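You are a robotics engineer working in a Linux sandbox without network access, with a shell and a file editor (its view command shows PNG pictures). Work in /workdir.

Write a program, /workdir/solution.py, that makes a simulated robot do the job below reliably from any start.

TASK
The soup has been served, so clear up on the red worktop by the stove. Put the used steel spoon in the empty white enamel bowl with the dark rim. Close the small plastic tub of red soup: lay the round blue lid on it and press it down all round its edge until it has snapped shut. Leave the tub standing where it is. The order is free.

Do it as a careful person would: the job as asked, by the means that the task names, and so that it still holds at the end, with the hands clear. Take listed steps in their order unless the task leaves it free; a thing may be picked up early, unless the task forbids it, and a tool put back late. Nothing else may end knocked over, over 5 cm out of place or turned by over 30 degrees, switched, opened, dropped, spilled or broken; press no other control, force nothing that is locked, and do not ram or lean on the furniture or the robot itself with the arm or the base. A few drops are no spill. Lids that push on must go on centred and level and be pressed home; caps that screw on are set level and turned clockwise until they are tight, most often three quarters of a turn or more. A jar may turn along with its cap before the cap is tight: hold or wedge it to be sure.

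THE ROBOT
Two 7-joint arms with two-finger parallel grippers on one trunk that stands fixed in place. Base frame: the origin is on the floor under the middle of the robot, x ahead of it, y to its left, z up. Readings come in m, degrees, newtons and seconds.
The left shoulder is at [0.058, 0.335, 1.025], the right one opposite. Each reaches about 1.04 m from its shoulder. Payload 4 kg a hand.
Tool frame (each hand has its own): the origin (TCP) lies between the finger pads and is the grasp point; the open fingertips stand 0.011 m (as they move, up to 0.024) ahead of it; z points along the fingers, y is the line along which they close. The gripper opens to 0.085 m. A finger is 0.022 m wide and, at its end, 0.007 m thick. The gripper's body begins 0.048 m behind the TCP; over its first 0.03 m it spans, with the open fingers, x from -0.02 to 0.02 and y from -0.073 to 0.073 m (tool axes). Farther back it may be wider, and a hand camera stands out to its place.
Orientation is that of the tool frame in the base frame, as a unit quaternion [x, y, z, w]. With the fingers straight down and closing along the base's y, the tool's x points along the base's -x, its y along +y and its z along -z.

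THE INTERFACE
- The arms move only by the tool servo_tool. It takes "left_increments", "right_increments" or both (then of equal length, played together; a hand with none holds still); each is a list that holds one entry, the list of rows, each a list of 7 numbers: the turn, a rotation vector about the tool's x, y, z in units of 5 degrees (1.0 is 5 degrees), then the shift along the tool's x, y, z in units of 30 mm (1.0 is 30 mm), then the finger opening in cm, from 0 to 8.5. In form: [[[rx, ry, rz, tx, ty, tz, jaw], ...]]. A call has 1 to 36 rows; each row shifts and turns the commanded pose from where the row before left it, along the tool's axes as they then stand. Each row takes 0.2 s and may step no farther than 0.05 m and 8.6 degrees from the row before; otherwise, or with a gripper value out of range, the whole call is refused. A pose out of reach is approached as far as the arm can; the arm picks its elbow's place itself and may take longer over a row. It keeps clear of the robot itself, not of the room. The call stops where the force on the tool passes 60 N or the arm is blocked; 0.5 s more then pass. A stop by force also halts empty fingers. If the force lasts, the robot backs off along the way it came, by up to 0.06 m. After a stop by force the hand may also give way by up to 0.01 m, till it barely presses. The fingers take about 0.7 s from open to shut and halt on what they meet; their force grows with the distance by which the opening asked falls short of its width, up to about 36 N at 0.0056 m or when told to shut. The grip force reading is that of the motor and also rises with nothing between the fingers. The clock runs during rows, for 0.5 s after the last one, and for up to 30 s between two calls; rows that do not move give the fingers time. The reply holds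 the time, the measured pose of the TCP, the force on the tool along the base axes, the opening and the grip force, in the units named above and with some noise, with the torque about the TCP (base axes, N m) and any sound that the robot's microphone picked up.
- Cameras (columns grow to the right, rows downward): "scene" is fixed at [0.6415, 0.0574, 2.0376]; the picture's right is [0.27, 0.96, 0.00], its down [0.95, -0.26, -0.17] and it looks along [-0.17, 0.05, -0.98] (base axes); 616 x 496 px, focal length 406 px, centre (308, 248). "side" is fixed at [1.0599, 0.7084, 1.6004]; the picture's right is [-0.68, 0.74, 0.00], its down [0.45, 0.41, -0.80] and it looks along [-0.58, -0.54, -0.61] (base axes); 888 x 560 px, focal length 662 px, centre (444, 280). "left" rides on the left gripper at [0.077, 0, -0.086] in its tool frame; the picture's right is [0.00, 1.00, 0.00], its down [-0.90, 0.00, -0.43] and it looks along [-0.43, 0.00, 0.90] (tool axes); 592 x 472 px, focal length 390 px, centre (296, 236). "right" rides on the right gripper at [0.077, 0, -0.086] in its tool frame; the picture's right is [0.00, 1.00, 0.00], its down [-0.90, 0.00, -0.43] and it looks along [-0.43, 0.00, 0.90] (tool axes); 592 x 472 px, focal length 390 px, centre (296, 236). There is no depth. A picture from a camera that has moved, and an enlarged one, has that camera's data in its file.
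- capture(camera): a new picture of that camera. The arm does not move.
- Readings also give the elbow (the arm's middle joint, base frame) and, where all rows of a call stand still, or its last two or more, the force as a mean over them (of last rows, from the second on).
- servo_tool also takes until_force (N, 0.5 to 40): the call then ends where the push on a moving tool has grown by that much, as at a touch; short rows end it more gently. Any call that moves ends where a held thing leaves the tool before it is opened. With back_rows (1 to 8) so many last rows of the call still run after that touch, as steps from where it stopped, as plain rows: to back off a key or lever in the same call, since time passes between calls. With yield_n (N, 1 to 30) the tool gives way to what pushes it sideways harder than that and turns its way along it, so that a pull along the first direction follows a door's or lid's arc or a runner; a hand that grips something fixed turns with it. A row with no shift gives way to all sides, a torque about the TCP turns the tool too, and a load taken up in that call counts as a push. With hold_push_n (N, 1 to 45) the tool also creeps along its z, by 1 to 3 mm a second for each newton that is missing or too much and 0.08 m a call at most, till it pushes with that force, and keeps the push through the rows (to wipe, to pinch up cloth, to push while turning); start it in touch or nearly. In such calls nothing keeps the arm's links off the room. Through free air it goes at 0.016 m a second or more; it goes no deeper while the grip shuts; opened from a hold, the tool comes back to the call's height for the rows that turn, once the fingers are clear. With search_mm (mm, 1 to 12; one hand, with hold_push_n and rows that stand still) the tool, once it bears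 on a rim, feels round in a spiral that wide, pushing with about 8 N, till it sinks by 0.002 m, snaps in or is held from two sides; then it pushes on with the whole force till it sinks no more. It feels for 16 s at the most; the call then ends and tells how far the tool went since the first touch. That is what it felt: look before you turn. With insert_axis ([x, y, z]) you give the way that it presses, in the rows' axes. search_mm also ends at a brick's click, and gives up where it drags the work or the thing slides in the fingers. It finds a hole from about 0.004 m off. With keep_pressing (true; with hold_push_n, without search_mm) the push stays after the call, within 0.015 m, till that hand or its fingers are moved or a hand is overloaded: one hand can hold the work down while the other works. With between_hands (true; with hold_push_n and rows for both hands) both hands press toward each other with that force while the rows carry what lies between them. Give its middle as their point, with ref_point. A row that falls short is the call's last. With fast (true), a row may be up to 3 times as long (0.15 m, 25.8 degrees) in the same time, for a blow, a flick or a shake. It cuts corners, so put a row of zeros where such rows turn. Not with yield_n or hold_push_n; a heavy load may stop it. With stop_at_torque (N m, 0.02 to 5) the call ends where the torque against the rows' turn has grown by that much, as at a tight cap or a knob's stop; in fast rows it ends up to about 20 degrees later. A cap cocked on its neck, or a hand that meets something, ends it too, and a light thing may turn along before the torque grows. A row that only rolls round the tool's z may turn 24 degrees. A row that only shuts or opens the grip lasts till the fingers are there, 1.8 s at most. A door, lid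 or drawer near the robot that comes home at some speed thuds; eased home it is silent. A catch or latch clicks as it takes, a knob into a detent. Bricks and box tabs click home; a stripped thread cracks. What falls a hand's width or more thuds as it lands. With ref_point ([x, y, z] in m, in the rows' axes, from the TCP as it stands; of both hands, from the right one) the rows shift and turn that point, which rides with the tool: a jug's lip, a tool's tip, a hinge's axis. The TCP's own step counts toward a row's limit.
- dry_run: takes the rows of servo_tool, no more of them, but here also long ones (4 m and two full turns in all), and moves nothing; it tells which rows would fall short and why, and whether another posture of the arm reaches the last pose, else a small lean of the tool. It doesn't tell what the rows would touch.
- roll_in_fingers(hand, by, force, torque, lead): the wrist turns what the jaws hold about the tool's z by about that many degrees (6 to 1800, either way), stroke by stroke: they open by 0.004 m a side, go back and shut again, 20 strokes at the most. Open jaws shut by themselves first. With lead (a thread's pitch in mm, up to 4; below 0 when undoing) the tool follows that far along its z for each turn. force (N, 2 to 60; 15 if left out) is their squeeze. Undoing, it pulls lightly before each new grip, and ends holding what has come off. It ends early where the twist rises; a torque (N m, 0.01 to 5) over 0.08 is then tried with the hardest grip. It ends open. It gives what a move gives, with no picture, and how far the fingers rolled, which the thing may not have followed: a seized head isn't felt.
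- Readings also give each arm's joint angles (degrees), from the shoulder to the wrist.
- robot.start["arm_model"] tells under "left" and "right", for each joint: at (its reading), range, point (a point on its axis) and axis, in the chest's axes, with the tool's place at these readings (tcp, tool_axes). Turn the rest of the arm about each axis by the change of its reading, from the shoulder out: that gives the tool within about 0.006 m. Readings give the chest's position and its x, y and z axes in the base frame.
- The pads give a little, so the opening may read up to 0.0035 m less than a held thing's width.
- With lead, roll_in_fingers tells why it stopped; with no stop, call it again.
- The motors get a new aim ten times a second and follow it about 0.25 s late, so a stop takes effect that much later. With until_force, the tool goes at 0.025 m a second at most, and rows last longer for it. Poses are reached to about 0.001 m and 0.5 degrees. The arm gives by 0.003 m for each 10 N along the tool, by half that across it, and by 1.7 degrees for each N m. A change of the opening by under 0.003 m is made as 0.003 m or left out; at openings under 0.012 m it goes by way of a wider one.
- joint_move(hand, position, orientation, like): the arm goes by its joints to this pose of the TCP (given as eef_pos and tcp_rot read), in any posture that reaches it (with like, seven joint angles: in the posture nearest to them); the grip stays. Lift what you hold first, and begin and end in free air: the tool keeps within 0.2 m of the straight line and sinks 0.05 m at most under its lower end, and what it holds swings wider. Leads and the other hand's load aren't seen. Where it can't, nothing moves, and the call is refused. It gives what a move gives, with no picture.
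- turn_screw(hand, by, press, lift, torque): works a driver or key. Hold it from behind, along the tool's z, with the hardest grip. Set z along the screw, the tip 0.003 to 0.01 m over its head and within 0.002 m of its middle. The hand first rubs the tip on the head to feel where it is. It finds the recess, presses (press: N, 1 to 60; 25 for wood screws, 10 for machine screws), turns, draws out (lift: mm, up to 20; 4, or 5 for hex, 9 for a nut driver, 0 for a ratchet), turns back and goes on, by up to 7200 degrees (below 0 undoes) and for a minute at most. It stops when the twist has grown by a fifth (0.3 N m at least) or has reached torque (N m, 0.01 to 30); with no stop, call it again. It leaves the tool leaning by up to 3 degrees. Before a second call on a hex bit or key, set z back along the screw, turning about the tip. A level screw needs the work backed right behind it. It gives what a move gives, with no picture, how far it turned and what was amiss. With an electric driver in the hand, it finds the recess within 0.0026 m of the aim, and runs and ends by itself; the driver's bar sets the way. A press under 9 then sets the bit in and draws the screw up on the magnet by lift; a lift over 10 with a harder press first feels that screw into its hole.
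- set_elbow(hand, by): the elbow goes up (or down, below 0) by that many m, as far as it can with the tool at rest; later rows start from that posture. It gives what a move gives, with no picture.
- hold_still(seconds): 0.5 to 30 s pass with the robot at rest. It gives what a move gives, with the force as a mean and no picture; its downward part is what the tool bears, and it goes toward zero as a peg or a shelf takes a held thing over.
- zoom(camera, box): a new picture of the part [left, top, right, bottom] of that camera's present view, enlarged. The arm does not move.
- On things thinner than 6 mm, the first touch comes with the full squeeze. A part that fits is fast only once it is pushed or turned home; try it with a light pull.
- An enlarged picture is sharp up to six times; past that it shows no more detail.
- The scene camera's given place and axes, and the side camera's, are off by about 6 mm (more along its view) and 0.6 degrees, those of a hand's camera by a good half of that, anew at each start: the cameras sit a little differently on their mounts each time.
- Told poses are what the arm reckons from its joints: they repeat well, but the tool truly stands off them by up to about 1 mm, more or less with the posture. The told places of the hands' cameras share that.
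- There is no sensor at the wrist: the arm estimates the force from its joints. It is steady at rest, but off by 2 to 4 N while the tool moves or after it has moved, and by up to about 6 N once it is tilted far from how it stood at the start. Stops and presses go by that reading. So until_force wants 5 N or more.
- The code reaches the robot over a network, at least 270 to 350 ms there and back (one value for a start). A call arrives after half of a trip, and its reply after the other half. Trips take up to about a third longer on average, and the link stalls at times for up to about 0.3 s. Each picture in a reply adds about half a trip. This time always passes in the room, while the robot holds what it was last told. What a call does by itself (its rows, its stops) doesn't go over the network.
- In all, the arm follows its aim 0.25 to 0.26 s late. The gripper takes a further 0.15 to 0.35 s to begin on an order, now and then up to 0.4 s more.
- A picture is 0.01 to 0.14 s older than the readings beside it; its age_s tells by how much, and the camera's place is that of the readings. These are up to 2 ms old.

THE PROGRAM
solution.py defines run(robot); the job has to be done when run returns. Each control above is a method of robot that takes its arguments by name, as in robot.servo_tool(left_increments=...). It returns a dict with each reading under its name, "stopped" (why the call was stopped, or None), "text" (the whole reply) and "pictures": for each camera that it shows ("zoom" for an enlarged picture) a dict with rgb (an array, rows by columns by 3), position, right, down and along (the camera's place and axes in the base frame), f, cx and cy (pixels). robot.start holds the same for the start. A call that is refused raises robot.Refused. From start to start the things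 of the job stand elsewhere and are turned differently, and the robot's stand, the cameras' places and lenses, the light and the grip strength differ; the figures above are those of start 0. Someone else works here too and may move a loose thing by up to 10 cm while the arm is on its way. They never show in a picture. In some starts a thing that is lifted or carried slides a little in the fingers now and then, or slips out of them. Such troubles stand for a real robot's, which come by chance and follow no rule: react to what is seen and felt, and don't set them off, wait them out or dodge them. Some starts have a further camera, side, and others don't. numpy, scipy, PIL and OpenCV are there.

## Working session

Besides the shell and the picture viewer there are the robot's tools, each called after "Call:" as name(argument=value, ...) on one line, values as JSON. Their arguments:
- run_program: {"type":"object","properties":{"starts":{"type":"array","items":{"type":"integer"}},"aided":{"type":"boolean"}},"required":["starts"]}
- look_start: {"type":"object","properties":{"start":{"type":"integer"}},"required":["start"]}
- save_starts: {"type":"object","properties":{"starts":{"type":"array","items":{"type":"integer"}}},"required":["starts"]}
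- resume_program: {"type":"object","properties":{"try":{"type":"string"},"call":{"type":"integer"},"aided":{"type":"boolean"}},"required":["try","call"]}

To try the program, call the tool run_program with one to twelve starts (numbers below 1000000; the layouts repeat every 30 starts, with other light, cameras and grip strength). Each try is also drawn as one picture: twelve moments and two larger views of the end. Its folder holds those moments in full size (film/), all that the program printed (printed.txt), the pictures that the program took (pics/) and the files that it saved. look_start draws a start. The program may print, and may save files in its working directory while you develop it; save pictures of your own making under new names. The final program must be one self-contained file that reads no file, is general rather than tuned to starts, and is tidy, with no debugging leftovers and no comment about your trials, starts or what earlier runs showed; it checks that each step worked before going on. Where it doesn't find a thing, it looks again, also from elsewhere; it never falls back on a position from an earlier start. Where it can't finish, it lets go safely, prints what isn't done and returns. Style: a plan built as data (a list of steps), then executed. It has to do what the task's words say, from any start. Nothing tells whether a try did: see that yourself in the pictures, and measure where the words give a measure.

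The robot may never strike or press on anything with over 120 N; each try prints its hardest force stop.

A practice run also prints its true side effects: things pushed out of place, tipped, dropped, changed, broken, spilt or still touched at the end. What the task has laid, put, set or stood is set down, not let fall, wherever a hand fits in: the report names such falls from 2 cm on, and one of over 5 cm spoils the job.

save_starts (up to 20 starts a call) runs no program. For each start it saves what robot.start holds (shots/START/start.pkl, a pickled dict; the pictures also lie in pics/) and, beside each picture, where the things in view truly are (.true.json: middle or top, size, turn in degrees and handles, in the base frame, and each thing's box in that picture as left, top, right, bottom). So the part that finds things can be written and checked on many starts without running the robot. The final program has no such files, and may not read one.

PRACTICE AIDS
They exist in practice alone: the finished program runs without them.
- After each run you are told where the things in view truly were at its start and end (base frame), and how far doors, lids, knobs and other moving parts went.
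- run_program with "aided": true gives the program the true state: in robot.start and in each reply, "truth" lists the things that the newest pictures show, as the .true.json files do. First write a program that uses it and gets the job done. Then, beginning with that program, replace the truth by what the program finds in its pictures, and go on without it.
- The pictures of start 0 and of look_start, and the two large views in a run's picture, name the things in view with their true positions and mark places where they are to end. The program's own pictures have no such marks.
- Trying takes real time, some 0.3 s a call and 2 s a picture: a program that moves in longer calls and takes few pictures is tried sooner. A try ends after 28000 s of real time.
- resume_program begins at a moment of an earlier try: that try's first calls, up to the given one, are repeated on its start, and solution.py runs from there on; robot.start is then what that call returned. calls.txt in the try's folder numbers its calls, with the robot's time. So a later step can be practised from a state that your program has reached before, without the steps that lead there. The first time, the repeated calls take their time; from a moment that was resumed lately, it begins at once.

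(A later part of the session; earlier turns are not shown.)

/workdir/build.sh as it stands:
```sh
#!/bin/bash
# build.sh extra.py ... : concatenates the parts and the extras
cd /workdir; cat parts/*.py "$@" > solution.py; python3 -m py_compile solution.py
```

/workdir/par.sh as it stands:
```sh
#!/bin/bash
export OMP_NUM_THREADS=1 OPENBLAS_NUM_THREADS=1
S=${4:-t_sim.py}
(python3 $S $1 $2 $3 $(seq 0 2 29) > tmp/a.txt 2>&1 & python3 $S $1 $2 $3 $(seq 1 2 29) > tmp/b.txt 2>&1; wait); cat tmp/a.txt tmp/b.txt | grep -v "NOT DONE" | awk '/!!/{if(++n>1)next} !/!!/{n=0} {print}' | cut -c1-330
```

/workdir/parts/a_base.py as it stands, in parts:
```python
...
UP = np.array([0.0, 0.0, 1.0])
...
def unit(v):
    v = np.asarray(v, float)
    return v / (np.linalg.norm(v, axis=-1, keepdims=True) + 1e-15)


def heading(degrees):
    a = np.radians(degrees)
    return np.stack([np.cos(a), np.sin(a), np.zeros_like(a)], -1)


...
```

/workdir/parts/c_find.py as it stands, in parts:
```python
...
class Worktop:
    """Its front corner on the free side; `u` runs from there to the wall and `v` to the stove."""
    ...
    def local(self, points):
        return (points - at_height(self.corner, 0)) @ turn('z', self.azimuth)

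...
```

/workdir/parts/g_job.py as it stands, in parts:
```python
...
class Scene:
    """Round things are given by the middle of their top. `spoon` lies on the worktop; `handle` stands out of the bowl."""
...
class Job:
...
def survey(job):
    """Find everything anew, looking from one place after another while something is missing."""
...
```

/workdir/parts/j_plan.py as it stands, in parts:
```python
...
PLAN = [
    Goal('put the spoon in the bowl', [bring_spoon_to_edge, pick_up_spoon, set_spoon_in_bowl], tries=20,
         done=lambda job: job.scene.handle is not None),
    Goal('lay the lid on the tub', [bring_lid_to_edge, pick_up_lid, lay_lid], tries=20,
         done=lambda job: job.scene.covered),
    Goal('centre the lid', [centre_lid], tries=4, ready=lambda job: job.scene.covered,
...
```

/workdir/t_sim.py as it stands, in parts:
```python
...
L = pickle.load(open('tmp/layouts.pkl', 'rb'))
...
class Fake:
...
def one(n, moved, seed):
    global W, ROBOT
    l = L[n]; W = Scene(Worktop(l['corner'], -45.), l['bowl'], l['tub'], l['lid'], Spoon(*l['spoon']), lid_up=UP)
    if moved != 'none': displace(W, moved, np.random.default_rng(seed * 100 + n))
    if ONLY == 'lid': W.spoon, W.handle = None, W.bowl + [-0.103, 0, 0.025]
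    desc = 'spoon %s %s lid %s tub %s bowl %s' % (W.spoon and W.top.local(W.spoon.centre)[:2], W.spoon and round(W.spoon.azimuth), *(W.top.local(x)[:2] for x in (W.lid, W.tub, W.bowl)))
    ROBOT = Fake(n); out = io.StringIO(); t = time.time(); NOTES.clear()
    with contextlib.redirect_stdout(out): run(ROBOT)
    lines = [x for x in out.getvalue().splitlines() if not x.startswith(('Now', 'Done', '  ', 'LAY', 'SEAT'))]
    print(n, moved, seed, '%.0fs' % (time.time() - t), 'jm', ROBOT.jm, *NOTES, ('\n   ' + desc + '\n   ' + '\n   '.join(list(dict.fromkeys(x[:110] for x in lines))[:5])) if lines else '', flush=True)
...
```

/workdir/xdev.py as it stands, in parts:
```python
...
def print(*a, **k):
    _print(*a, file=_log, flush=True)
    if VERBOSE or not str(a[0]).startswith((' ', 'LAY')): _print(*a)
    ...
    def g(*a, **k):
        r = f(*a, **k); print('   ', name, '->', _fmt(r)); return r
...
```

```bash
cd /workdir && sed -i "s/^    if ONLY == 'lid': W.spoon, W.handle/    if 'EDGE' in __import__('os').environ: W.lid = W.top.point(min(0.17, W.top.local(W.tub)[0] - 0.14), float(__import__('os').environ['EDGE']), W.lid[2])\n    if ONLY == 'lid': W.spoon, W.handle/" t_sim.py && EDGE=0.012 ./par.sh lid none 0 | head -50
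```

```text
0 none 0 4s jm 16 slide(0.13 0.02) off-33 
   spoon None None lid [0.135 0.012] tub [0.275 0.103] bowl [0.214 0.283]
   !! unreachable right [ 0.589 -0.138  1.065] [  28.544   51.665    7.289   25.392    9.48   117.023 -131.086] [
2 none 0 6s jm 16 slide(0.16 0.02) off-31 
4 none 0 4s jm 17 slide(0.14 0.02) off-19 
6 none 0 4s jm 16 slide(0.16 0.02) off-25 
8 none 0 4s jm 17 slide(0.16 0.02) off-4 
10 none 0 4s jm 16 slide(0.16 0.02) off-62 
12 none 0 4s jm 16 slide(0.16 0.02) off-9 
14 none 0 4s jm 17 slide(0.08 0.02) off-65 
16 none 0 4s jm 17 slide(0.16 0.02) off-23 
18 none 0 4s jm 17 slide(0.10 0.02) off-72 
20 none 0 4s jm 17 slide(0.11 0.02) off-62 
22 none 0 4s jm 16 slide(0.16 0.02) off-21 
24 none 0 4s jm 16 slide(0.16 0.02) off-73 
26 none 0 4s jm 17 slide(0.16 0.02) off-36 
28 none 0 4s jm 16 slide(0.09 0.02) off-62 
1 none 0 4s jm 17 slide(0.16 0.02) off-86 
3 none 0 4s jm 16 slide(0.16 0.02) off-63 
5 none 0 4s jm 16 slide(0.16 0.02) off-74 
7 none 0 4s jm 16 slide(0.16 0.02) off-24 
9 none 0 4s jm 16 slide(0.13 0.02) off-43 
11 none 0 5s jm 16 slide(0.16 0.02) off-51 
13 none 0 4s jm 16 slide(0.12 0.02) off-53 
15 none 0 4s jm 16 slide(0.16 0.02) off-88 
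17 none 0 4s jm 17 slide(0.15 0.02) off-80 
19 none 0 4s jm 16 slide(0.16 0.02) off-15 
21 none 0 4s jm 16 slide(0.13 0.02) off-85 
23 none 0 4s jm 16 slide(0.16 0.02) off-76 
25 none 0 4s jm 16 slide(0.16 0.02) off-87 
27 none 0 4s jm 16 slide(0.15 0.02) off-32 
29 none 0 8s jm 41 slide(0.16 0.02) off-9 
   spoon None None lid [0.17  0.012] tub [0.323 0.162] bowl [0.344 0.322]
   That did not work: the right arm cannot reach there.
   That did not work: the lid did not snap shut.
```

```bash
cd /workdir && ./build.sh xdev.py
```

```text
(no output)
```

```bash
cd /workdir && grep -l "Now: centre" runs/*/printed.txt | wc -l; grep -l "Now: centre" runs/*/printed.txt | tr '\n' ' '; echo; grep -h "did not work\|Cannot\|While" runs/04[5-9]*/printed.txt runs/05*/printed.txt | sort | uniq -c | sort -rn
cat > t_centre.py <<'EOF'
exec(open('t_sim.py').read().split("if __name__")[0])
import re
ONLY='lid'
_cl = [g for g in PLAN if g.name.startswith('centre')][0].steps[0]
for n in map(int, sys.argv[4:]):
    l = L[n]; res = ''
    for a in range(0, 360, 30):
        W = Scene(Worktop(l['corner'], -45.), l['bowl'], l['tub'], l['lid'], None, lid_up=UP)
        W.handle = W.bowl + [-0.103, 0, 0.025]
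        W.lid = W.tub + 0.008 * UP + 0.004 * heading(a); W.lid_up = unit(UP + 0.07 * heading(a))
        ROBOT = Fake(n); job = Job(ROBOT); survey(job)
        try: _cl(job); res += '.'
        except Trouble as t: res += 'X'
    print(n, res, W.top.local(W.tub)[:2], W.top.local(W.bowl)[:2], flush=True)
EOF
./par.sh lid none 0 t_centre.py
```

```text
24
runs/034_start3/printed.txt runs/037_start21/printed.txt runs/040_start126/printed.txt runs/040_start129/printed.txt runs/040_start130/printed.txt runs/049_start136/printed.txt runs/049_start139/printed.txt runs/049_start140/printed.txt runs/049_start144/printed.txt runs/050_start151/printed.txt runs/050_start152/printed.txt runs/050_start153/printed.txt runs/052_start160/printed.txt runs/052_start169/printed.txt runs/052_start173/printed.txt runs/052_start175/printed.txt runs/052_start176/printed.txt runs/052_start179/printed.txt runs/052_start180/printed.txt runs/052_start185/printed.txt runs/053_start168/printed.txt runs/053_start181/printed.txt runs/053_start182/printed.txt runs/053_start183/printed.txt 
     20 That did not work: the lid has slipped in the fingers.
     17 That did not work: the lid or the tub is not to be seen.
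     14 That did not work: the spoon is no longer where it was.
      2 That did not work: the left hand stopped: stopped in row 1 (left hand): the held thing left the tool; the commanded pose is now the measured one.
      2 That did not work: the fingertips did not touch down where expected.
      1 While withdrawing: the right hand stopped: stopped in row 1 (right hand): the held thing left the tool; the commanded pose is now the measured one.
      1 That did not work: the right hand stopped: stopped in row 9 (right hand): the held thing left the tool; the commanded pose is now the measured one.
      1 That did not work: the right hand stopped: stopped in row 8 (right hand): the held thing left the tool; the commanded pose is now the measured one.
      1 That did not work: the right hand stopped: stopped in row 6 (right hand): the held thing left the tool; the commanded pose is now the measured one.
      1 That did not work: the right hand stopped: stopped in row 5 (right hand): the held thing left the tool; the commanded pose is now the measured one.
      1 That did not work: the right hand stopped: stopped in row 3 (right hand): the held thing left the tool; the commanded pose is now the measured one.
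      1 That did not work: the right hand stopped: stopped in row 13 (right hand): the held thing left the tool; the commanded pose is now the measured one.
      1 That did not work: the right hand stopped: stopped in row 11 (right hand): the held thing left the tool; the commanded pose is now the measured one.
      1 That did not work: the right hand stopped: stopped in row 1 (right hand): the held thing left the tool; the commanded pose is now the measured one.
      1 That did not work: the right hand fell short.
0 ............ [0.275 0.103] [0.214 0.283]
2 ............ [0.391 0.05 ] [0.308 0.266]
4 ............ [0.291 0.053] [0.297 0.289]
6 ............ [0.313 0.084] [0.296 0.275]
8 ............ [0.367 0.15 ] [0.312 0.325]
10 ............ [0.342 0.089] [0.311 0.292]
12 ............ [0.312 0.085] [0.329 0.324]
14 ............ [0.233 0.077] [0.266 0.271]
16 ............ [0.344 0.17 ] [0.297 0.322]
18 ............ [0.254 0.058] [0.238 0.28 ]
20 ............ [0.26  0.096] [0.249 0.338]
22 ............ [0.354 0.052] [0.318 0.32 ]
24 ............ [0.316 0.069] [0.324 0.333]
26 ............ [0.324 0.155] [0.263 0.324]
28 ............ [0.24  0.068] [0.233 0.291]
1 ............ [0.367 0.116] [0.352 0.328]
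3 ............ [0.303 0.108] [0.247 0.283]
5 ............ [0.354 0.055] [0.33  0.327]
7 ............ [0.317 0.07 ] [0.303 0.303]
9 ............ [0.278 0.098] [0.29  0.292]
11 ............ [0.314 0.064] [0.305 0.303]
13 ............ [0.272 0.049] [0.265 0.312]
15 ............ [0.365 0.109] [0.355 0.314]
17 ............ [0.291 0.104] [0.293 0.323]
19 ............ [0.386 0.077] [0.309 0.324]
21 ............ [0.281 0.151] [0.289 0.322]
23 ............ [0.358 0.081] [0.361 0.344]
25 ............ [0.366 0.115] [0.342 0.322]
27 ............ [0.3   0.062] [0.215 0.296]
29 .X.......... [0.323 0.162] [0.344 0.322]
```

Call:
run_program(starts=[184,189,171,172,174,177,178,138,151,145,190,191])

```text
start 184: the program ran to its end; ended at 300 s after 131 calls; force stops 0; side effects: none; picture: runs/056_start184/film.png
truly, at the start (base frame, m): spoon middle [0.667, 0.145, 0.914], turned -80.0 degrees; enamel bowl middle [0.809, 0.016, 0.953], turned -45.0 degrees; soup tub middle [0.638, -0.147, 0.945], turned 50.0 degrees; soup tub lid middle [0.549, -0.011, 0.915], turned -135.0 degrees
truly, at the end (base frame, m): spoon middle [0.778, 0.02, 0.966], turned 4.0 degrees; enamel bowl middle [0.809, 0.016, 0.953], turned -45.0 degrees; soup tub middle [0.638, -0.146, 0.945], turned 50.0 degrees
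truly, parts that move: front right burner knob turns from 0 (shut) to 170 (open) degrees: 0 at the start, 0 to 0 on the way, 0 at the end; stove-side top drawer slides from 0 (shut) to 410 (open) mm: 0 at the start, 0 to 0 on the way, 0 at the end; back right burner knob turns from 0 (shut) to 170 (open) degrees: 0 at the start, 0 to 0 on the way, 0 at the end; stove-side second drawer slides from 0 (shut) to 410 (open) mm: 0 at the start, 0 to 0 on the way, 0 at the end; hood light switch turns from -12 (shut) to 12 (open) degrees: -12 at the start, -12 to -12 on the way, -12 at the end
Now: put the spoon in the bowl.
Now: lay the lid on the tub.
Now: press the lid shut all round.
Done: put the spoon in the bowl.
Done: lay the lid on the tub.
Done: centre the lid.
Done: press the lid shut all round.

start 189: the program ran to its end; ended at 296 s after 129 calls; force stops 0; side effects: none; picture: runs/056_start189/film.png
truly, at the start (base frame, m): spoon middle [0.687, 0.092, 0.914], turned 20.0 degrees; enamel bowl middle [0.877, -0.052, 0.953], turned 89.0 degrees; soup tub middle [0.731, -0.181, 0.945], turned 39.0 degrees
truly, at the end (base frame, m): spoon middle [0.844, -0.053, 0.967], turned -1.0 degrees; enamel bowl middle [0.877, -0.052, 0.953], turned 89.0 degrees; soup tub middle [0.734, -0.179, 0.945], turned 39.0 degrees
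truly, parts that move: stove-side top drawer slides from 0 (shut) to 410 (open) mm: 0 at the start, 0 to 0 on the way, 0 at the end; front right burner knob turns from 0 (shut) to 170 (open) degrees: 0 at the start, 0 to 0 on the way, 0 at the end; back right burner knob turns from 0 (shut) to 170 (open) degrees: 0 at the start, 0 to 0 on the way, 0 at the end; stove-side second drawer slides from 0 (shut) to 410 (open) mm: 0 at the start, 0 to 0 on the way, 0 at the end
Now: put the spoon in the bowl.
Now: lay the lid on the tub.
Now: press the lid shut all round.
Done: put the spoon in the bowl.
Done: lay the lid on the tub.
Done: centre the lid.
Done: press the lid shut all round.

start 171: the program ran to its end; ended at 338 s after 144 calls; force stops 0; side effects: none; picture: runs/056_start171/film.png
truly, at the start (base frame, m): spoon middle [0.725, 0.058, 0.914], turned 8.0 degrees; enamel bowl middle [0.896, -0.026, 0.953], turned -135.0 degrees; soup tub middle [0.769, -0.141, 0.945], turned -127.0 degrees; soup tub lid middle [0.624, -0.086, 0.915], turned -135.0 degrees
truly, at the end (base frame, m): spoon middle [0.866, -0.023, 0.966], turned 2.0 degrees; enamel bowl middle [0.896, -0.026, 0.953], turned -135.0 degrees; soup tub middle [0.771, -0.141, 0.945], turned -127.0 degrees; soup tub lid middle [0.771, -0.141, 0.978], turned -141.0 degrees
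truly, parts that move: front right burner knob turns from 0 (shut) to 170 (open) degrees: 0 at the start, 0 to 0 on the way, 0 at the end; stove-side top drawer slides from 0 (shut) to 410 (open) mm: 0 at the start, 0 to 0 on the way, 0 at the end; back right burner knob turns from 0 (shut) to 170 (open) degrees: 0 at the start, 0 to 0 on the way, 0 at the end; stove-side second drawer slides from 0 (shut) to 410 (open) mm: 0 at the start, 0 to 0 on the way, 0 at the end
Now: put the spoon in the bowl.
Now: lay the lid on the tub.
Now: centre the lid.
Now: press the lid shut all round.
Done: put the spoon in the bowl.
Done: lay the lid on the tub.
Done: centre the lid.
Done: press the lid shut all round.

start 172: the program ran to its end; ended at 385 s after 165 calls; force stops 0; side effects: none; picture: runs/056_start172/film.png
truly, at the start (base frame, m): spoon middle [0.754, 0.075, 0.914], turned -166.0 degrees; enamel bowl middle [0.923, -0.054, 0.953], turned -135.0 degrees; soup tub middle [0.759, -0.269, 0.945], turned 159.0 degrees
truly, at the end (base frame, m): spoon middle [0.894, -0.052, 0.965], turned 1.0 degrees; enamel bowl middle [0.923, -0.054, 0.953], turned -135.0 degrees; soup tub middle [0.76, -0.269, 0.945], turned 159.0 degrees
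truly, parts that move: stove-side top drawer slides from 0 (shut) to 410 (open) mm: 0 at the start, 0 to 0 on the way, 0 at the end; front right burner knob turns from 0 (shut) to 170 (open) degrees: 0 at the start, 0 to 0 on the way, 0 at the end; back right burner knob turns from 0 (shut) to 170 (open) degrees: 0 at the start, 0 to 0 on the way, 0 at the end; stove-side second drawer slides from 0 (shut) to 410 (open) mm: 0 at the start, 0 to 0 on the way, 0 at the end; hood light switch turns from -12 (shut) to 12 (open) degrees: -12 at the start, -12 to -12 on the way, -12 at the end
Now: put the spoon in the bowl.
That did not work: the fingers missed the spoon.
Now: put the spoon in the bowl.
Now: lay the lid on the tub.
Now: press the lid shut all round.
Done: put the spoon in the bowl.
Done: lay the lid on the tub.
Done: centre the lid.
Done: press the lid shut all round.

start 174: the program ran to its end; ended at 362 s after 163 calls; force stops 0; side effects: none; picture: runs/056_start174/film.png
truly, at the start (base frame, m): spoon middle [0.724, 0.129, 0.914], turned 43.0 degrees; enamel bowl middle [0.933, -0.046, 0.953], turned 138.0 degrees; soup tub middle [0.74, -0.228, 0.945], turned -101.0 degrees; soup tub lid middle [0.624, -0.086, 0.915], turned -135.0 degrees
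truly, at the end (base frame, m): spoon middle [0.904, -0.045, 0.966], turned -1.0 degrees; enamel bowl middle [0.933, -0.046, 0.953], turned 138.0 degrees; soup tub middle [0.742, -0.227, 0.945], turned -101.0 degrees
truly, parts that move: front right burner knob turns from 0 (shut) to 170 (open) degrees: 0 at the start, 0 to 0 on the way, 0 at the end; stove-side top drawer slides from 0 (shut) to 410 (open) mm: 0 at the start, 0 to 0 on the way, 0 at the end; back right burner knob turns from 0 (shut) to 170 (open) degrees: 0 at the start, 0 to 0 on the way, 0 at the end; stove-side second drawer slides from 0 (shut) to 410 (open) mm: 0 at the start, 0 to 0 on the way, 0 at the end; hood light switch turns from -12 (shut) to 12 (open) degrees: -12 at the start, -12 to -12 on the way, -12 at the end
Now: put the spoon in the bowl.
That did not work: the fingers missed the spoon.
Now: put the spoon in the bowl.
Now: lay the lid on the tub.
Now: press the lid shut all round.
Done: put the spoon in the bowl.
Done: lay the lid on the tub.
Done: centre the lid.
Done: press the lid shut all round.

start 177: the program ran to its end; ended at 437 s after 190 calls; force stops 0; side effects: none; picture: runs/056_start177/film.png
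truly, at the start (base frame, m): spoon middle [0.648, 0.076, 0.914], turned 35.0 degrees; enamel bowl middle [0.794, -0.029, 0.953], turned 114.0 degrees; soup tub middle [0.689, -0.255, 0.945], turned -145.0 degrees; soup tub lid middle [0.604, -0.137, 0.915], turned -135.0 degrees
truly, at the end (base frame, m): spoon middle [0.767, -0.027, 0.965], turned 0.0 degrees; enamel bowl middle [0.794, -0.029, 0.953], turned 114.0 degrees; soup tub middle [0.691, -0.254, 0.945], turned -145.0 degrees
truly, parts that move: stove-side top drawer slides from 0 (shut) to 410 (open) mm: 0 at the start, 0 to 0 on the way, 0 at the end; front right burner knob turns from 0 (shut) to 170 (open) degrees: 0 at the start, 0 to 0 on the way, 0 at the end; back right burner knob turns from 0 (shut) to 170 (open) degrees: 0 at the start, 0 to 0 on the way, 0 at the end; stove-side second drawer slides from 0 (shut) to 410 (open) mm: 0 at the start, 0 to 0 on the way, 0 at the end
Now: put the spoon in the bowl.
Now: lay the lid on the tub.
That did not work: the lid has slipped in the fingers.
Now: lay the lid on the tub.
That did not work: the lid has slipped in the fingers.
Now: lay the lid on the tub.
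Now: centre the lid.
Now: press the lid shut all round.
Done: put the spoon in the bowl.
Done: lay the lid on the tub.
Done: centre the lid.
Done: press the lid shut all round.

start 178: the program ran to its end; ended at 296 s after 129 calls; force stops 0; side effects: none; picture: runs/056_start178/film.png
truly, at the start (base frame, m): spoon middle [0.677, 0.12, 0.914], turned -138.0 degrees; enamel bowl middle [0.837, -0.012, 0.953], turned -135.0 degrees; soup tub middle [0.685, -0.175, 0.945], turned -44.0 degrees; soup tub lid middle [0.564, -0.072, 0.915], turned -135.0 degrees
truly, at the end (base frame, m): spoon middle [0.805, -0.011, 0.966], turned 0.0 degrees; enamel bowl middle [0.837, -0.012, 0.953], turned -135.0 degrees; soup tub middle [0.685, -0.175, 0.945], turned -44.0 degrees; soup tub lid middle [0.685, -0.175, 0.978], turned -135.0 degrees
truly, parts that move: front right burner knob turns from 0 (shut) to 170 (open) degrees: 0 at the start, 0 to 0 on the way, 0 at the end; stove-side top drawer slides from 0 (shut) to 410 (open) mm: 0 at the start, 0 to 0 on the way, 0 at the end; back right burner knob turns from 0 (shut) to 170 (open) degrees: 0 at the start, 0 to 0 on the way, 0 at the end; stove-side second drawer slides from 0 (shut) to 410 (open) mm: 0 at the start, 0 to 0 on the way, 0 at the end
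Now: put the spoon in the bowl.
Now: lay the lid on the tub.
Now: press the lid shut all round.
Done: put the spoon in the bowl.
Done: lay the lid on the tub.
Done: centre the lid.
Done: press the lid shut all round.

start 138: the program ran to its end; ended at 348 s after 156 calls; force stops 0; side effects: none; picture: runs/056_start138/film.png
truly, at the start (base frame, m): spoon middle [0.648, 0.072, 0.914], turned -147.0 degrees; enamel bowl middle [0.799, 0.009, 0.953], turned 26.0 degrees; soup tub middle [0.653, -0.159, 0.945], turned -151.0 degrees; soup tub lid middle [0.524, -0.042, 0.915], turned -135.0 degrees
truly, at the end (base frame, m): spoon middle [0.73, 0.059, 0.914], turned -140.0 degrees; enamel bowl middle [0.799, 0.009, 0.953], turned 26.0 degrees; soup tub middle [0.649, -0.153, 0.945], turned -151.0 degrees; soup tub lid middle [0.649, -0.153, 0.978], turned -152.0 degrees
truly, parts that move: stove-side top drawer slides from 0 (shut) to 410 (open) mm: 0 at the start, 0 to 0 on the way, 0 at the end; front right burner knob turns from 0 (shut) to 170 (open) degrees: 0 at the start, 0 to 0 on the way, 0 at the end; back right burner knob turns from 0 (shut) to 170 (open) degrees: 0 at the start, 0 to 0 on the way, 0 at the end; stove-side second drawer slides from 0 (shut) to 410 (open) mm: 0 at the start, 0 to 0 on the way, 0 at the end
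Now: put the spoon in the bowl.
That did not work: the spoon is no longer where it was.
Now: put the spoon in the bowl.
That did not work: neither arm can slide the spoon.
Now: put the spoon in the bowl.
That did not work: neither arm can slide the spoon.
Now: put the spoon in the bowl.
That did not work: neither arm can slide the spoon.
Now: lay the lid on the tub.
Now: centre the lid.
Now: press the lid shut all round.
Now: put the spoon in the bowl.
That did not work: neither arm can slide the spoon.
Now: put the spoon in the bowl.
That did not work: neither arm can slide the spoon.
Now: put the spoon in the bowl.
That did not work: neither arm can slide the spoon.
Now: put the spoon in the bowl.
That did not work: neither arm can slide the spoon.
Now: put the spoon in the bowl.
That did not work: neither arm can slide the spoon.
Now: put the spoon in the bowl.
That did not work: neither arm can slide the spoon.
Now: put the spoon in the bowl.
That did not work: neither arm can slide the spoon.
Now: put the spoon in the bowl.
That did not work: neither arm can slide the spoon.
Now: put the spoon in the bowl.
That did not work: neither arm can slide the spoon.
Now: put the spoon in the bowl.
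That did not work: neither arm can slide the spoon.
Now: put the spoon in the bowl.
That did not work: neither arm can slide the spoon.
Now: put the spoon in the bowl.
That did not work: neither arm can slide the spoon.
Now: put the spoon in the bowl.
That did not work: neither arm can slide the spoon.
Now: put the spoon in the bowl.
That did not work: neither arm can slide the spoon.
Now: put the spoon in the bowl.
That did not work: neither arm can slide the spoon.
Now: put the spoon in the bowl.
That did not work: neither arm can slide the spoon.
NOT DONE: put the spoon in the bowl.
Done: lay the lid on the tub.
Done: centre the lid.
Done: press the lid shut all round.

start 151: the program ran to its end; ended at 331 s after 146 calls; force stops 0; side effects: none; picture: runs/056_start151/film.png
truly, at the start (base frame, m): spoon middle [0.65, 0.147, 0.914], turned -128.0 degrees; enamel bowl middle [0.91, -0.04, 0.953], turned -46.0 degrees; soup tub middle [0.771, -0.2, 0.945], turned 133.0 degrees; soup tub lid middle [0.609, -0.071, 0.915], turned -135.0 degrees
truly, at the end (base frame, m): spoon middle [0.881, -0.04, 0.965], turned 0.0 degrees; enamel bowl middle [0.91, -0.04, 0.953], turned -46.0 degrees; soup tub middle [0.773, -0.197, 0.945], turned 133.0 degrees
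truly, parts that move: stove-side top drawer slides from 0 (shut) to 410 (open) mm: 0 at the start, 0 to 0 on the way, 0 at the end; back right burner knob turns from 0 (shut) to 170 (open) degrees: 0 at the start, 0 to 0 on the way, 0 at the end; stove-side second drawer slides from 0 (shut) to 410 (open) mm: 0 at the start, 0 to 0 on the way, 0 at the end
Now: put the spoon in the bowl.
Now: lay the lid on the tub.
Now: centre the lid.
Now: press the lid shut all round.
Done: put the spoon in the bowl.
Done: lay the lid on the tub.
Done: centre the lid.
Done: press the lid shut all round.

start 145: the program ran to its end; ended at 419 s after 178 calls; force stops 0; side effects: none; picture: runs/056_start145/film.png
truly, at the start (base frame, m): spoon middle [0.846, 0.038, 0.914], turned 22.0 degrees; enamel bowl middle [0.942, -0.072, 0.953], turned -135.0 degrees; soup tub middle [0.813, -0.235, 0.945], turned -77.0 degrees; soup tub lid middle [0.67, -0.132, 0.915], turned -135.0 degrees
truly, at the end (base frame, m): spoon middle [0.911, -0.061, 0.967], turned -20.0 degrees; enamel bowl middle [0.942, -0.072, 0.953], turned -135.0 degrees; soup tub middle [0.815, -0.235, 0.945], turned -77.0 degrees
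truly, parts that move: stove-side top drawer slides from 0 (shut) to 410 (open) mm: 0 at the start, 0 to 0 on the way, 0 at the end; stove-side second drawer slides from 0 (shut) to 410 (open) mm: 0 at the start, 0 to 0 on the way, 0 at the end; back right burner knob turns from 0 (shut) to 170 (open) degrees: 0 at the start, 0 to 0 on the way, 0 at the end; front right burner knob turns from 0 (shut) to 170 (open) degrees: 0 at the start, 0 to 0 on the way, 0 at the end; end wall cabinet door turns from 0 (shut) to 95 (open) degrees: 0 at the start, 0 to 0 on the way, 0 at the end
Now: put the spoon in the bowl.
That did not work: the fingers missed the spoon.
Now: put the spoon in the bowl.
Now: lay the lid on the tub.
Now: centre the lid.
Now: press the lid shut all round.
Done: put the spoon in the bowl.
Done: lay the lid on the tub.
Done: centre the lid.
Done: press the lid shut all round.

start 190: the program ran to its end; ended at 326 s after 144 calls; force stops 0; side effects: none; picture: runs/056_start190/film.png
truly, at the start (base frame, m): spoon middle [0.767, 0.076, 0.914], turned 22.0 degrees; enamel bowl middle [0.933, -0.037, 0.953], turned -115.0 degrees; soup tub middle [0.811, -0.201, 0.945], turned 16.0 degrees
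truly, at the end (base frame, m): spoon middle [0.901, -0.037, 0.967], turned 0.0 degrees; enamel bowl middle [0.933, -0.037, 0.953], turned -115.0 degrees; soup tub middle [0.812, -0.201, 0.945], turned 16.0 degrees
truly, parts that move: stove-side top drawer slides from 0 (shut) to 410 (open) mm: 0 at the start, 0 to 0 on the way, 0 at the end; front right burner knob turns from 0 (shut) to 170 (open) degrees: 0 at the start, 0 to 0 on the way, 0 at the end; stove-side second drawer slides from 0 (shut) to 410 (open) mm: 0 at the start, 0 to 0 on the way, 0 at the end; back right burner knob turns from 0 (shut) to 170 (open) degrees: 0 at the start, 0 to 0 on the way, 0 at the end; hood light switch turns from -12 (shut) to 12 (open) degrees: -12 at the start, -12 to -12 on the way, -12 at the end
Now: put the spoon in the bowl.
Now: lay the lid on the tub.
Now: centre the lid.
Now: press the lid shut all round.
Done: put the spoon in the bowl.
Done: lay the lid on the tub.
Done: centre the lid.
Done: press the lid shut all round.

start 191: the program ran to its end; ended at 418 s after 179 calls; force stops 0; side effects: none; picture: runs/056_start191/film.png
truly, at the start (base frame, m): spoon middle [0.728, 0.135, 0.914], turned -141.0 degrees; enamel bowl middle [0.894, 0.019, 0.953], turned -146.0 degrees; soup tub middle [0.731, -0.157, 0.945], turned 131.0 degrees; soup tub lid middle [0.617, -0.008, 0.915], turned -135.0 degrees
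truly, at the end (base frame, m): spoon middle [0.862, 0.019, 0.967], turned 1.0 degrees; enamel bowl middle [0.894, 0.019, 0.953], turned -146.0 degrees; soup tub middle [0.734, -0.156, 0.945], turned 131.0 degrees
truly, parts that move: front right burner knob turns from 0 (shut) to 170 (open) degrees: 0 at the start, 0 to 0 on the way, 0 at the end; stove-side top drawer slides from 0 (shut) to 410 (open) mm: 0 at the start, 0 to 0 on the way, 0 at the end; back right burner knob turns from 0 (shut) to 170 (open) degrees: 0 at the start, 0 to 0 on the way, 0 at the end; stove-side second drawer slides from 0 (shut) to 410 (open) mm: 0 at the start, 0 to 0 on the way, 0 at the end; end wall cabinet door turns from 0 (shut) to 95 (open) degrees: 0 at the start, 0 to 0 on the way, 0 at the end
Now: put the spoon in the bowl.
That did not work: the spoon is no longer where it was.
Now: put the spoon in the bowl.
Now: lay the lid on the tub.
Now: centre the lid.
Now: press the lid shut all round.
Done: put the spoon in the bowl.
Done: lay the lid on the tub.
Done: centre the lid.
Done: press the lid shut all round.
```

View /workdir/runs/056_start138/film.png

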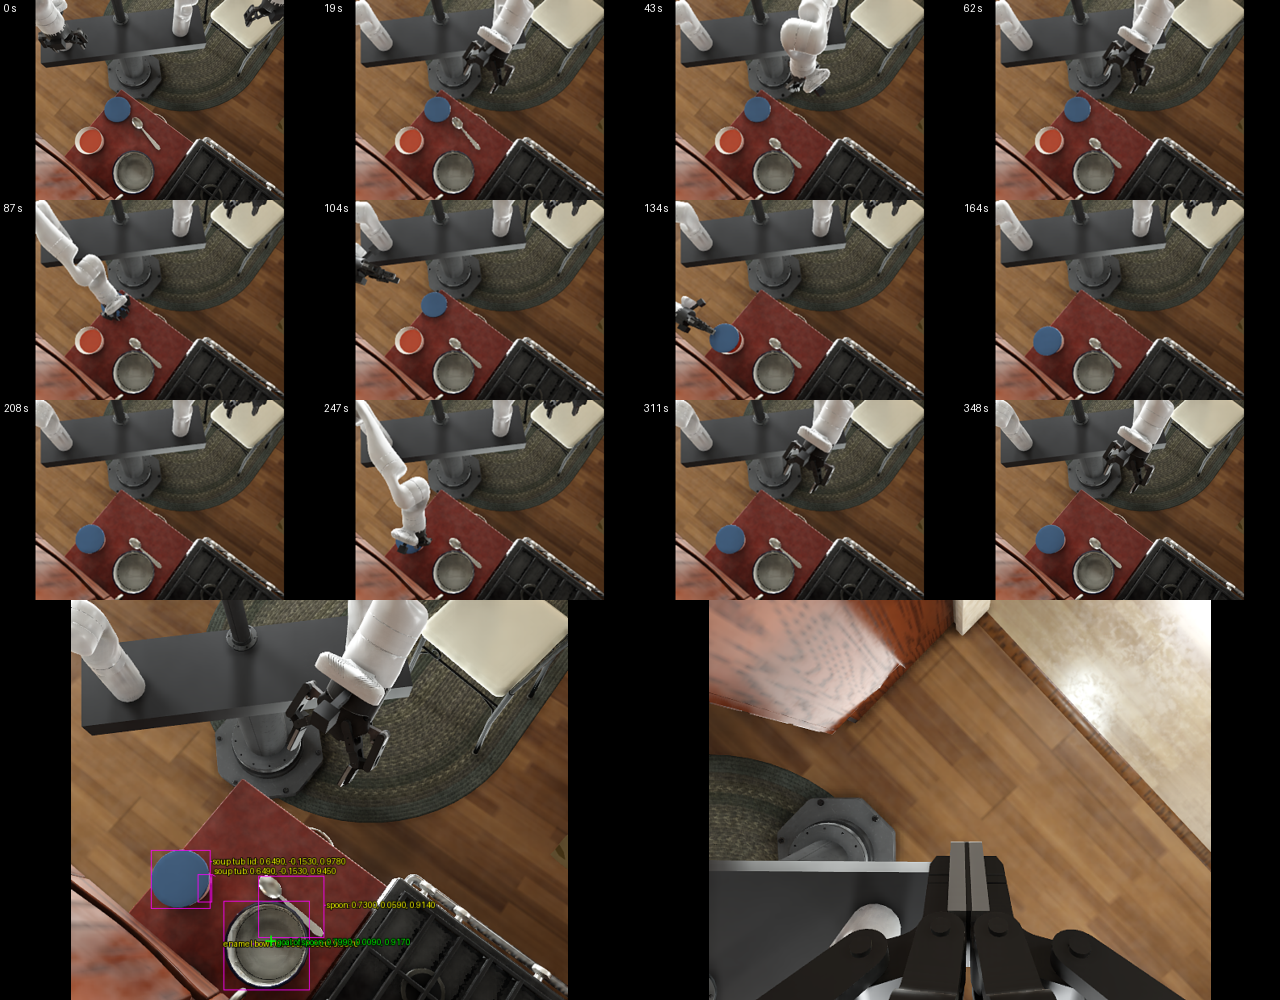

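```bash
cd /workdir && head -50 runs/056_start138/log.txt | cut -c1-220; for s in 172 174 145; do echo == $s; grep -B12 -A3 "fingers missed" runs/056_start$s/log.txt | cut -c1-250; done
```

```text
  #1 capture scene 
    fit_worktop -> (Worktop(corner=array([ 0.4272, -0.0157,  0.91  ]), azimuth=np.float64(-45.00014141988939)), 0.800)
  #2 joint_move r t=8 [0.3001, -0.4795, 1.1996] F [2.2, -0.5, -0.6] gap 0.0851 G 0.1 [ 13 -22  34  95   5  85  22]
  #3 joint_move l t=19 [0.5506, 0.1441, 1.2944] F [-0.2, -1.5, -3.0] gap 0.0851 G 0.1 [ 16   4  12  72 -30  70  42]
  #4 capture left 
    fit_worktop -> (Worktop(corner=array([ 0.4274, -0.0151,  0.91  ]), azimuth=np.float64(-44.94302032642385)), 0.774)
    fit_round -> ([0.7981 0.0095 0.994 ], 0.878)
    find_bowl -> [0.7981 0.0095 0.994 ]
    fit_spoon -> (Spoon(centre=array([0.6448, 0.0734, 0.91  ]), azimuth=np.float64(213.12739137765482)), 0.500)
    fit_round -> ([ 0.5215 -0.0405  0.92  ], 1.000)
    fit_tilted_lid -> ([ 0.5213 -0.04    0.9223], [-0.0222 -0.0318  0.9992], 1.000)
    fit_tilted_lid -> ([ 0.5195 -0.0273  0.9591], [-0.0283 -0.2138  0.9765], 0.724)
    find_lid -> ([ 0.5215 -0.0405  0.92  ], [0. 0. 1.])
    fit_round -> ([ 0.65   -0.1564  0.98  ], 0.807)
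    find_tub -> [ 0.65   -0.1564  0.98  ]
Now: put the spoon in the bowl.
    plan_slide -> (left, [ 14.528   25.5553 -11.594   53.1031   5.0813 101.7595 -57.0891], [(array([0.5145, 0.1589, 1.16  ]), array([[ 0.8375,  0.5465, -0.    ],
       [ 0.5465, -0.8375, -0.    ],
       [-0.    ,  0.    , -1.    ]])), (array([0.6513, 0.1058, 1.0341]), array([[ 0.8375,  0.5465, -0.    ],
       [ 0.5465, -0.8375, -0.    ],
       [-0.    ,  0.    , -1.    ]]))], (-0.040, [[ 0.8375  0.5465 -0.    ]
 [ 0.5465 -0.8375 -0.    ]
 [-0.      0.     -1.    ]], True), [array([-0.0167,  0.0502,  0.    ]), np.float64(90.0), np.float64(0.0)])
  #5 servo_tool l t=24 [0.5506, 0.1442, 1.2944] F [-0.3, -1.5, -3.0] gap 0.0405 G 0.0 [ 16   4  12  72 -30  70  42]
  #6 joint_move l t=30 [0.514, 0.1591, 1.1602] F [-0.7, -0.3, -0.8] gap 0.0405 G 0.0 [ 15  25 -10  53   4 101 -56]
  #7 servo_tool l t=33 [0.6512, 0.1055, 1.0344] F [-0.1, 1.0, -0.6] gap 0.0405 G 0.1 [ 19  50  -8  31   6  99 -56]
  #8 capture left 
    fit_spoon -> (Spoon(centre=array([0.6467, 0.0726, 0.91  ]), azimuth=np.float64(212.93939619519648)), 0.549)
  #9 servo_tool l t=35 [0.6801, 0.0943, 0.9587] F [0.1, 0.8, 0.4] gap 0.0405 G 0.1 [ 19  56  -7  33   6  91 -56]
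  #10 servo_tool l t=37 [0.6799, 0.0951, 0.9456] F [0.4, -0.9, 0.4] gap 0.0405 G 0.0 [ 18  56  -9  35   7  89 -56]
  #11 servo_tool l t=38 [0.6797, 0.0937, 0.9472] F [-1.1, 0.4, 0.2] gap 0.0405 G 0.1 [ 18  56  -9  35   7  89 -56]
  #12 capture left 
    fit_spoon -> (Spoon(centre=array([0.6467, 0.0726, 0.91  ]), azimuth=np.float64(212.93939619519648)), 0.000)
That did not work: the spoon is no longer where it was.
  #13 servo_tool l t=40 [0.6802, 0.0939, 0.9765] F [-0.3, 0.3, -1.3] gap 0.0405 G 0.2 [ 19  56  -9  29   7  95 -56]
  #14 servo_tool l t=43 [0.513, 0.158, 1.1606] F [0.3, 0.7, 0.1] gap 0.0405 G 0.1 [ 15  25 -10  54   4 101 -57]
  #15 joint_move l t=49 [0.5508, 0.1443, 1.2943] F [-0.4, -0.5, -2.7] gap 0.0405 G 0.1 [ 17   4  13  72 -30  70  42]
  #16 servo_tool l t=51 [0.5506, 0.1442, 1.2945] F [-1.0, -0.1, -2.6] gap 0.0849 G 0.1 [ 17   4  13  72 -30  70  43]
  #17 capture left 
    fit_worktop -> (Worktop(corner=array([ 0.4271, -0.0154,  0.91  ]), azimuth=np.float64(-44.919182852954904)), 0.755)
    fit_round -> ([0.7983 0.0091 0.994 ], 0.900)
    find_bowl -> [0.7983 0.0091 0.994 ]
    fit_spoon -> (Spoon(centre=array([0.7262, 0.0599, 0.91  ]), azimuth=np.float64(220.5108067094728)), 0.500)
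    fit_round -> ([ 0.5214 -0.0409  0.92  ], 1.000)
    fit_tilted_lid -> ([ 0.5211 -0.0401  0.9231], [-0.0391 -0.036   0.9986], 1.000)
    fit_tilted_lid -> ([ 0.5194 -0.0284  0.9572], [-0.0483 -0.2082  0.9769], 0.740)
    find_lid -> ([ 0.5214 -0.0409  0.92  ], [0. 0. 1.])
    fit_round -> ([ 0.65   -0.1568  0.98  ], 0.798)
    find_tub -> [ 0.65   -0.1568  0.98  ]
Now: put the spoon in the bowl.
== 172
  #26 joint_move l t=76 [0.85, 0.3252, 1.2469] F [0.3, 0.7, 2.4] gap 0.0851 G 0.1 [-27  32 -37  77  47   2  36]
  #27 joint_move l t=81 [0.609, 0.2053, 1.1598] F [-0.1, -0.1, 3.1] gap 0.0851 G 0.1 [-50  50 -54  89 120 -65  30]
  #28 servo_tool l t=82 [0.6091, 0.205, 1.16] F [-0.1, -0.1, 3.0] gap 0.0253 G 0.0 [-50  50 -54  89 120 -65  30]
  #29 servo_tool l t=84 [0.6092, 0.2043, 0.9966] F [0.7, 1.0, 2.8] gap 0.0253 G 0.0 [-48  68 -49  93 124 -59  48]
  #30 capture left 
    fit_spoon -> (Spoon(centre=array([0.6456, 0.0642, 0.91  ]), azimuth=np.float64(284.4693912778876)), 0.750)
  #31 servo_tool l t=87 [0.6135, 0.1874, 0.9115] F [0.1, 0.8, 4.0] gap 0.0253 G 0.1 [-45  77 -46  91 125 -56  55]
  #32 servo_tool l t=88 [0.6144, 0.1877, 0.9119] F [-0.5, 0.5, 4.0] gap 0.0253 G 0.1 [-44  77 -46  91 125 -56  55]
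  #33 servo_tool l t=91 [0.6229, 0.1535, 0.9114] F [0.7, 0.6, 3.6] gap 0.0253 G 0.0 [-41  78 -47  91 123 -53  56]
  #34 servo_tool l t=92 [0.6229, 0.1531, 0.9114] F [0.6, 0.6, 3.5] gap 0.0 G 21.3 [-41  78 -47  91 123 -53  56]
  #35 servo_tool l t=94 [0.6229, 0.1531, 0.9114] F [0.6, 0.6, 3.5] gap 0.0248 G 0.1 [-41  78 -47  91 123 -53  56]
  #36 servo_tool l t=96 [0.613, 0.1875, 0.9117] F [-0.6, 0.6, 2.8] gap 0.0248 G 0.1 [-44  77 -45  91 125 -57  55]
That did not work: the fingers missed the spoon.
  #37 servo_tool l t=97 [0.6058, 0.2167, 0.9119] F [-0.8, 0.3, 3.8] gap 0.0248 G 0.0 [-47  77 -45  91 128 -60  54]
  #38 servo_tool l t=100 [0.6064, 0.2163, 1.1605] F [-1.8, 0.8, 2.5] gap 0.0248 G 0.0 [-51  50 -53  89 121 -66  29]
  #39 joint_move l t=110 [0.5886, 0.1088, 1.2947] F [0.2, 1.0, 2.1] gap 0.0248 G 0.0 [   0   11  -14   64  160  -67 -146]
== 174
    find_tub -> [ 0.7397 -0.2229  0.98  ]
  #24 joint_move l t=68 [0.601, 0.2178, 1.1599] F [-1.9, 2.0, 1.7] gap 0.0853 G 0.0 [-29  31 -10 105 -91  82  46]
  #25 servo_tool l t=70 [0.6011, 0.2179, 1.1599] F [-1.9, 2.3, 1.7] gap 0.0248 G 0.1 [-29  32 -10 105 -91  82  46]
  #26 servo_tool l t=72 [0.6011, 0.2174, 0.9963] F [-0.5, 1.8, 3.1] gap 0.0248 G 0.0 [-28  51  -9 109 -91  82  70]
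  #27 capture left 
    fit_spoon -> (Spoon(centre=array([0.6649, 0.0885, 0.91  ]), azimuth=np.float64(296.66183203857236)), 0.625)
  #28 servo_tool l t=74 [0.6081, 0.2021, 0.9115] F [-0.8, 3.9, 2.8] gap 0.0248 G 0.1 [-26  63  -9 106 -93  82  79]
  #29 servo_tool l t=75 [0.608, 0.2022, 0.9116] F [-0.9, 4.0, 2.7] gap 0.0248 G 0.0 [-26  63  -9 106 -93  82  79]
  #30 servo_tool l t=78 [0.6232, 0.1708, 0.9117] F [-2.2, 3.3, 1.7] gap 0.0248 G 0.1 [-23  63 -10 105 -96  79  79]
  #31 servo_tool l t=79 [0.6232, 0.171, 0.9117] F [-1.9, 3.3, 1.6] gap 0.0 G 28.7 [-23  63 -10 105 -96  79  79]
  #32 servo_tool l t=81 [0.6232, 0.1711, 0.9117] F [-2.0, 3.2, 1.7] gap 0.0248 G 0.0 [-23  63 -10 105 -96  79  79]
  #33 servo_tool l t=83 [0.6076, 0.2022, 0.9119] F [-0.8, 1.2, 2.1] gap 0.0248 G 0.1 [-26  63  -8 106 -93  82  79]
That did not work: the fingers missed the spoon.
  #34 servo_tool l t=84 [0.5946, 0.2292, 0.9118] F [-0.7, 2.1, 2.4] gap 0.0248 G 0.0 [-29  63  -6 106 -90  84  79]
  #35 servo_tool l t=87 [0.5947, 0.2292, 1.1604] F [-0.3, 2.7, 1.1] gap 0.0248 G 0.0 [-30  31  -9 105 -89  84  46]
  #36 joint_move l t=91 [0.5884, 0.1109, 1.2945] F [-1.1, 0.3, -0.2] gap 0.0248 G 0.0 [ -1  11 -16  64 -20  67  33]
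== 145
    find_tub -> [ 0.8112 -0.2355  0.98  ]
  #24 joint_move l t=70 [0.5812, 0.1981, 1.1601] F [2.6, -1.5, -0.5] gap 0.0851 G 0.0 [ -27   24  -10  120 -104   75 -124]
  #25 servo_tool l t=71 [0.5811, 0.198, 1.1602] F [2.5, -1.4, -0.4] gap 0.0247 G 0.0 [ -27   24  -10  120 -104   75 -124]
  #26 servo_tool l t=73 [0.5807, 0.1981, 0.9967] F [1.2, -1.3, -0.7] gap 0.0247 G 0.1 [ -26   48   -9  125 -107   82  -95]
  #27 capture left 
    fit_spoon -> (Spoon(centre=array([0.6691, 0.0843, 0.91  ]), azimuth=np.float64(307.9579722737011)), 0.768)
  #28 servo_tool l t=76 [0.5914, 0.1846, 0.9113] F [2.1, 0.9, 0.2] gap 0.0247 G 0.1 [ -22   62   -8  121 -110   84  -85]
  #29 servo_tool l t=77 [0.5906, 0.1847, 0.9116] F [1.7, 1.1, 0.0] gap 0.0247 G 0.0 [ -22   62   -8  121 -110   84  -84]
  #30 servo_tool l t=79 [0.612, 0.1568, 0.9118] F [1.5, 0.0, -0.6] gap 0.0247 G 0.0 [ -19   62  -10  119 -114   82  -86]
  #31 servo_tool l t=81 [0.612, 0.157, 0.9119] F [1.5, 0.2, -0.6] gap 0.0 G 32.2 [ -19   62  -10  119 -114   82  -86]
  #32 servo_tool l t=82 [0.612, 0.157, 0.9118] F [1.6, 0.3, -0.6] gap 0.0247 G 0.0 [ -19   62  -10  119 -114   82  -86]
  #33 servo_tool l t=84 [0.5907, 0.1846, 0.9119] F [2.0, -0.4, -0.7] gap 0.0247 G 0.0 [ -23   62   -8  121 -110   84  -84]
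That did not work: the fingers missed the spoon.
  #34 servo_tool l t=86 [0.5729, 0.2086, 0.9118] F [2.6, -0.2, -1.2] gap 0.0247 G 0.0 [ -26   62   -7  123 -106   86  -84]
  #35 servo_tool l t=88 [0.5721, 0.2083, 1.1611] F [1.5, 1.0, -1.5] gap 0.0247 G 0.1 [ -28   23   -9  122 -103   76 -124]
  #36 joint_move l t=97 [0.5902, 0.1073, 1.2948] F [1.1, -0.2, -1.4] gap 0.0247 G 0.0 [ -4  12 -20  63 -19  67  33]
```

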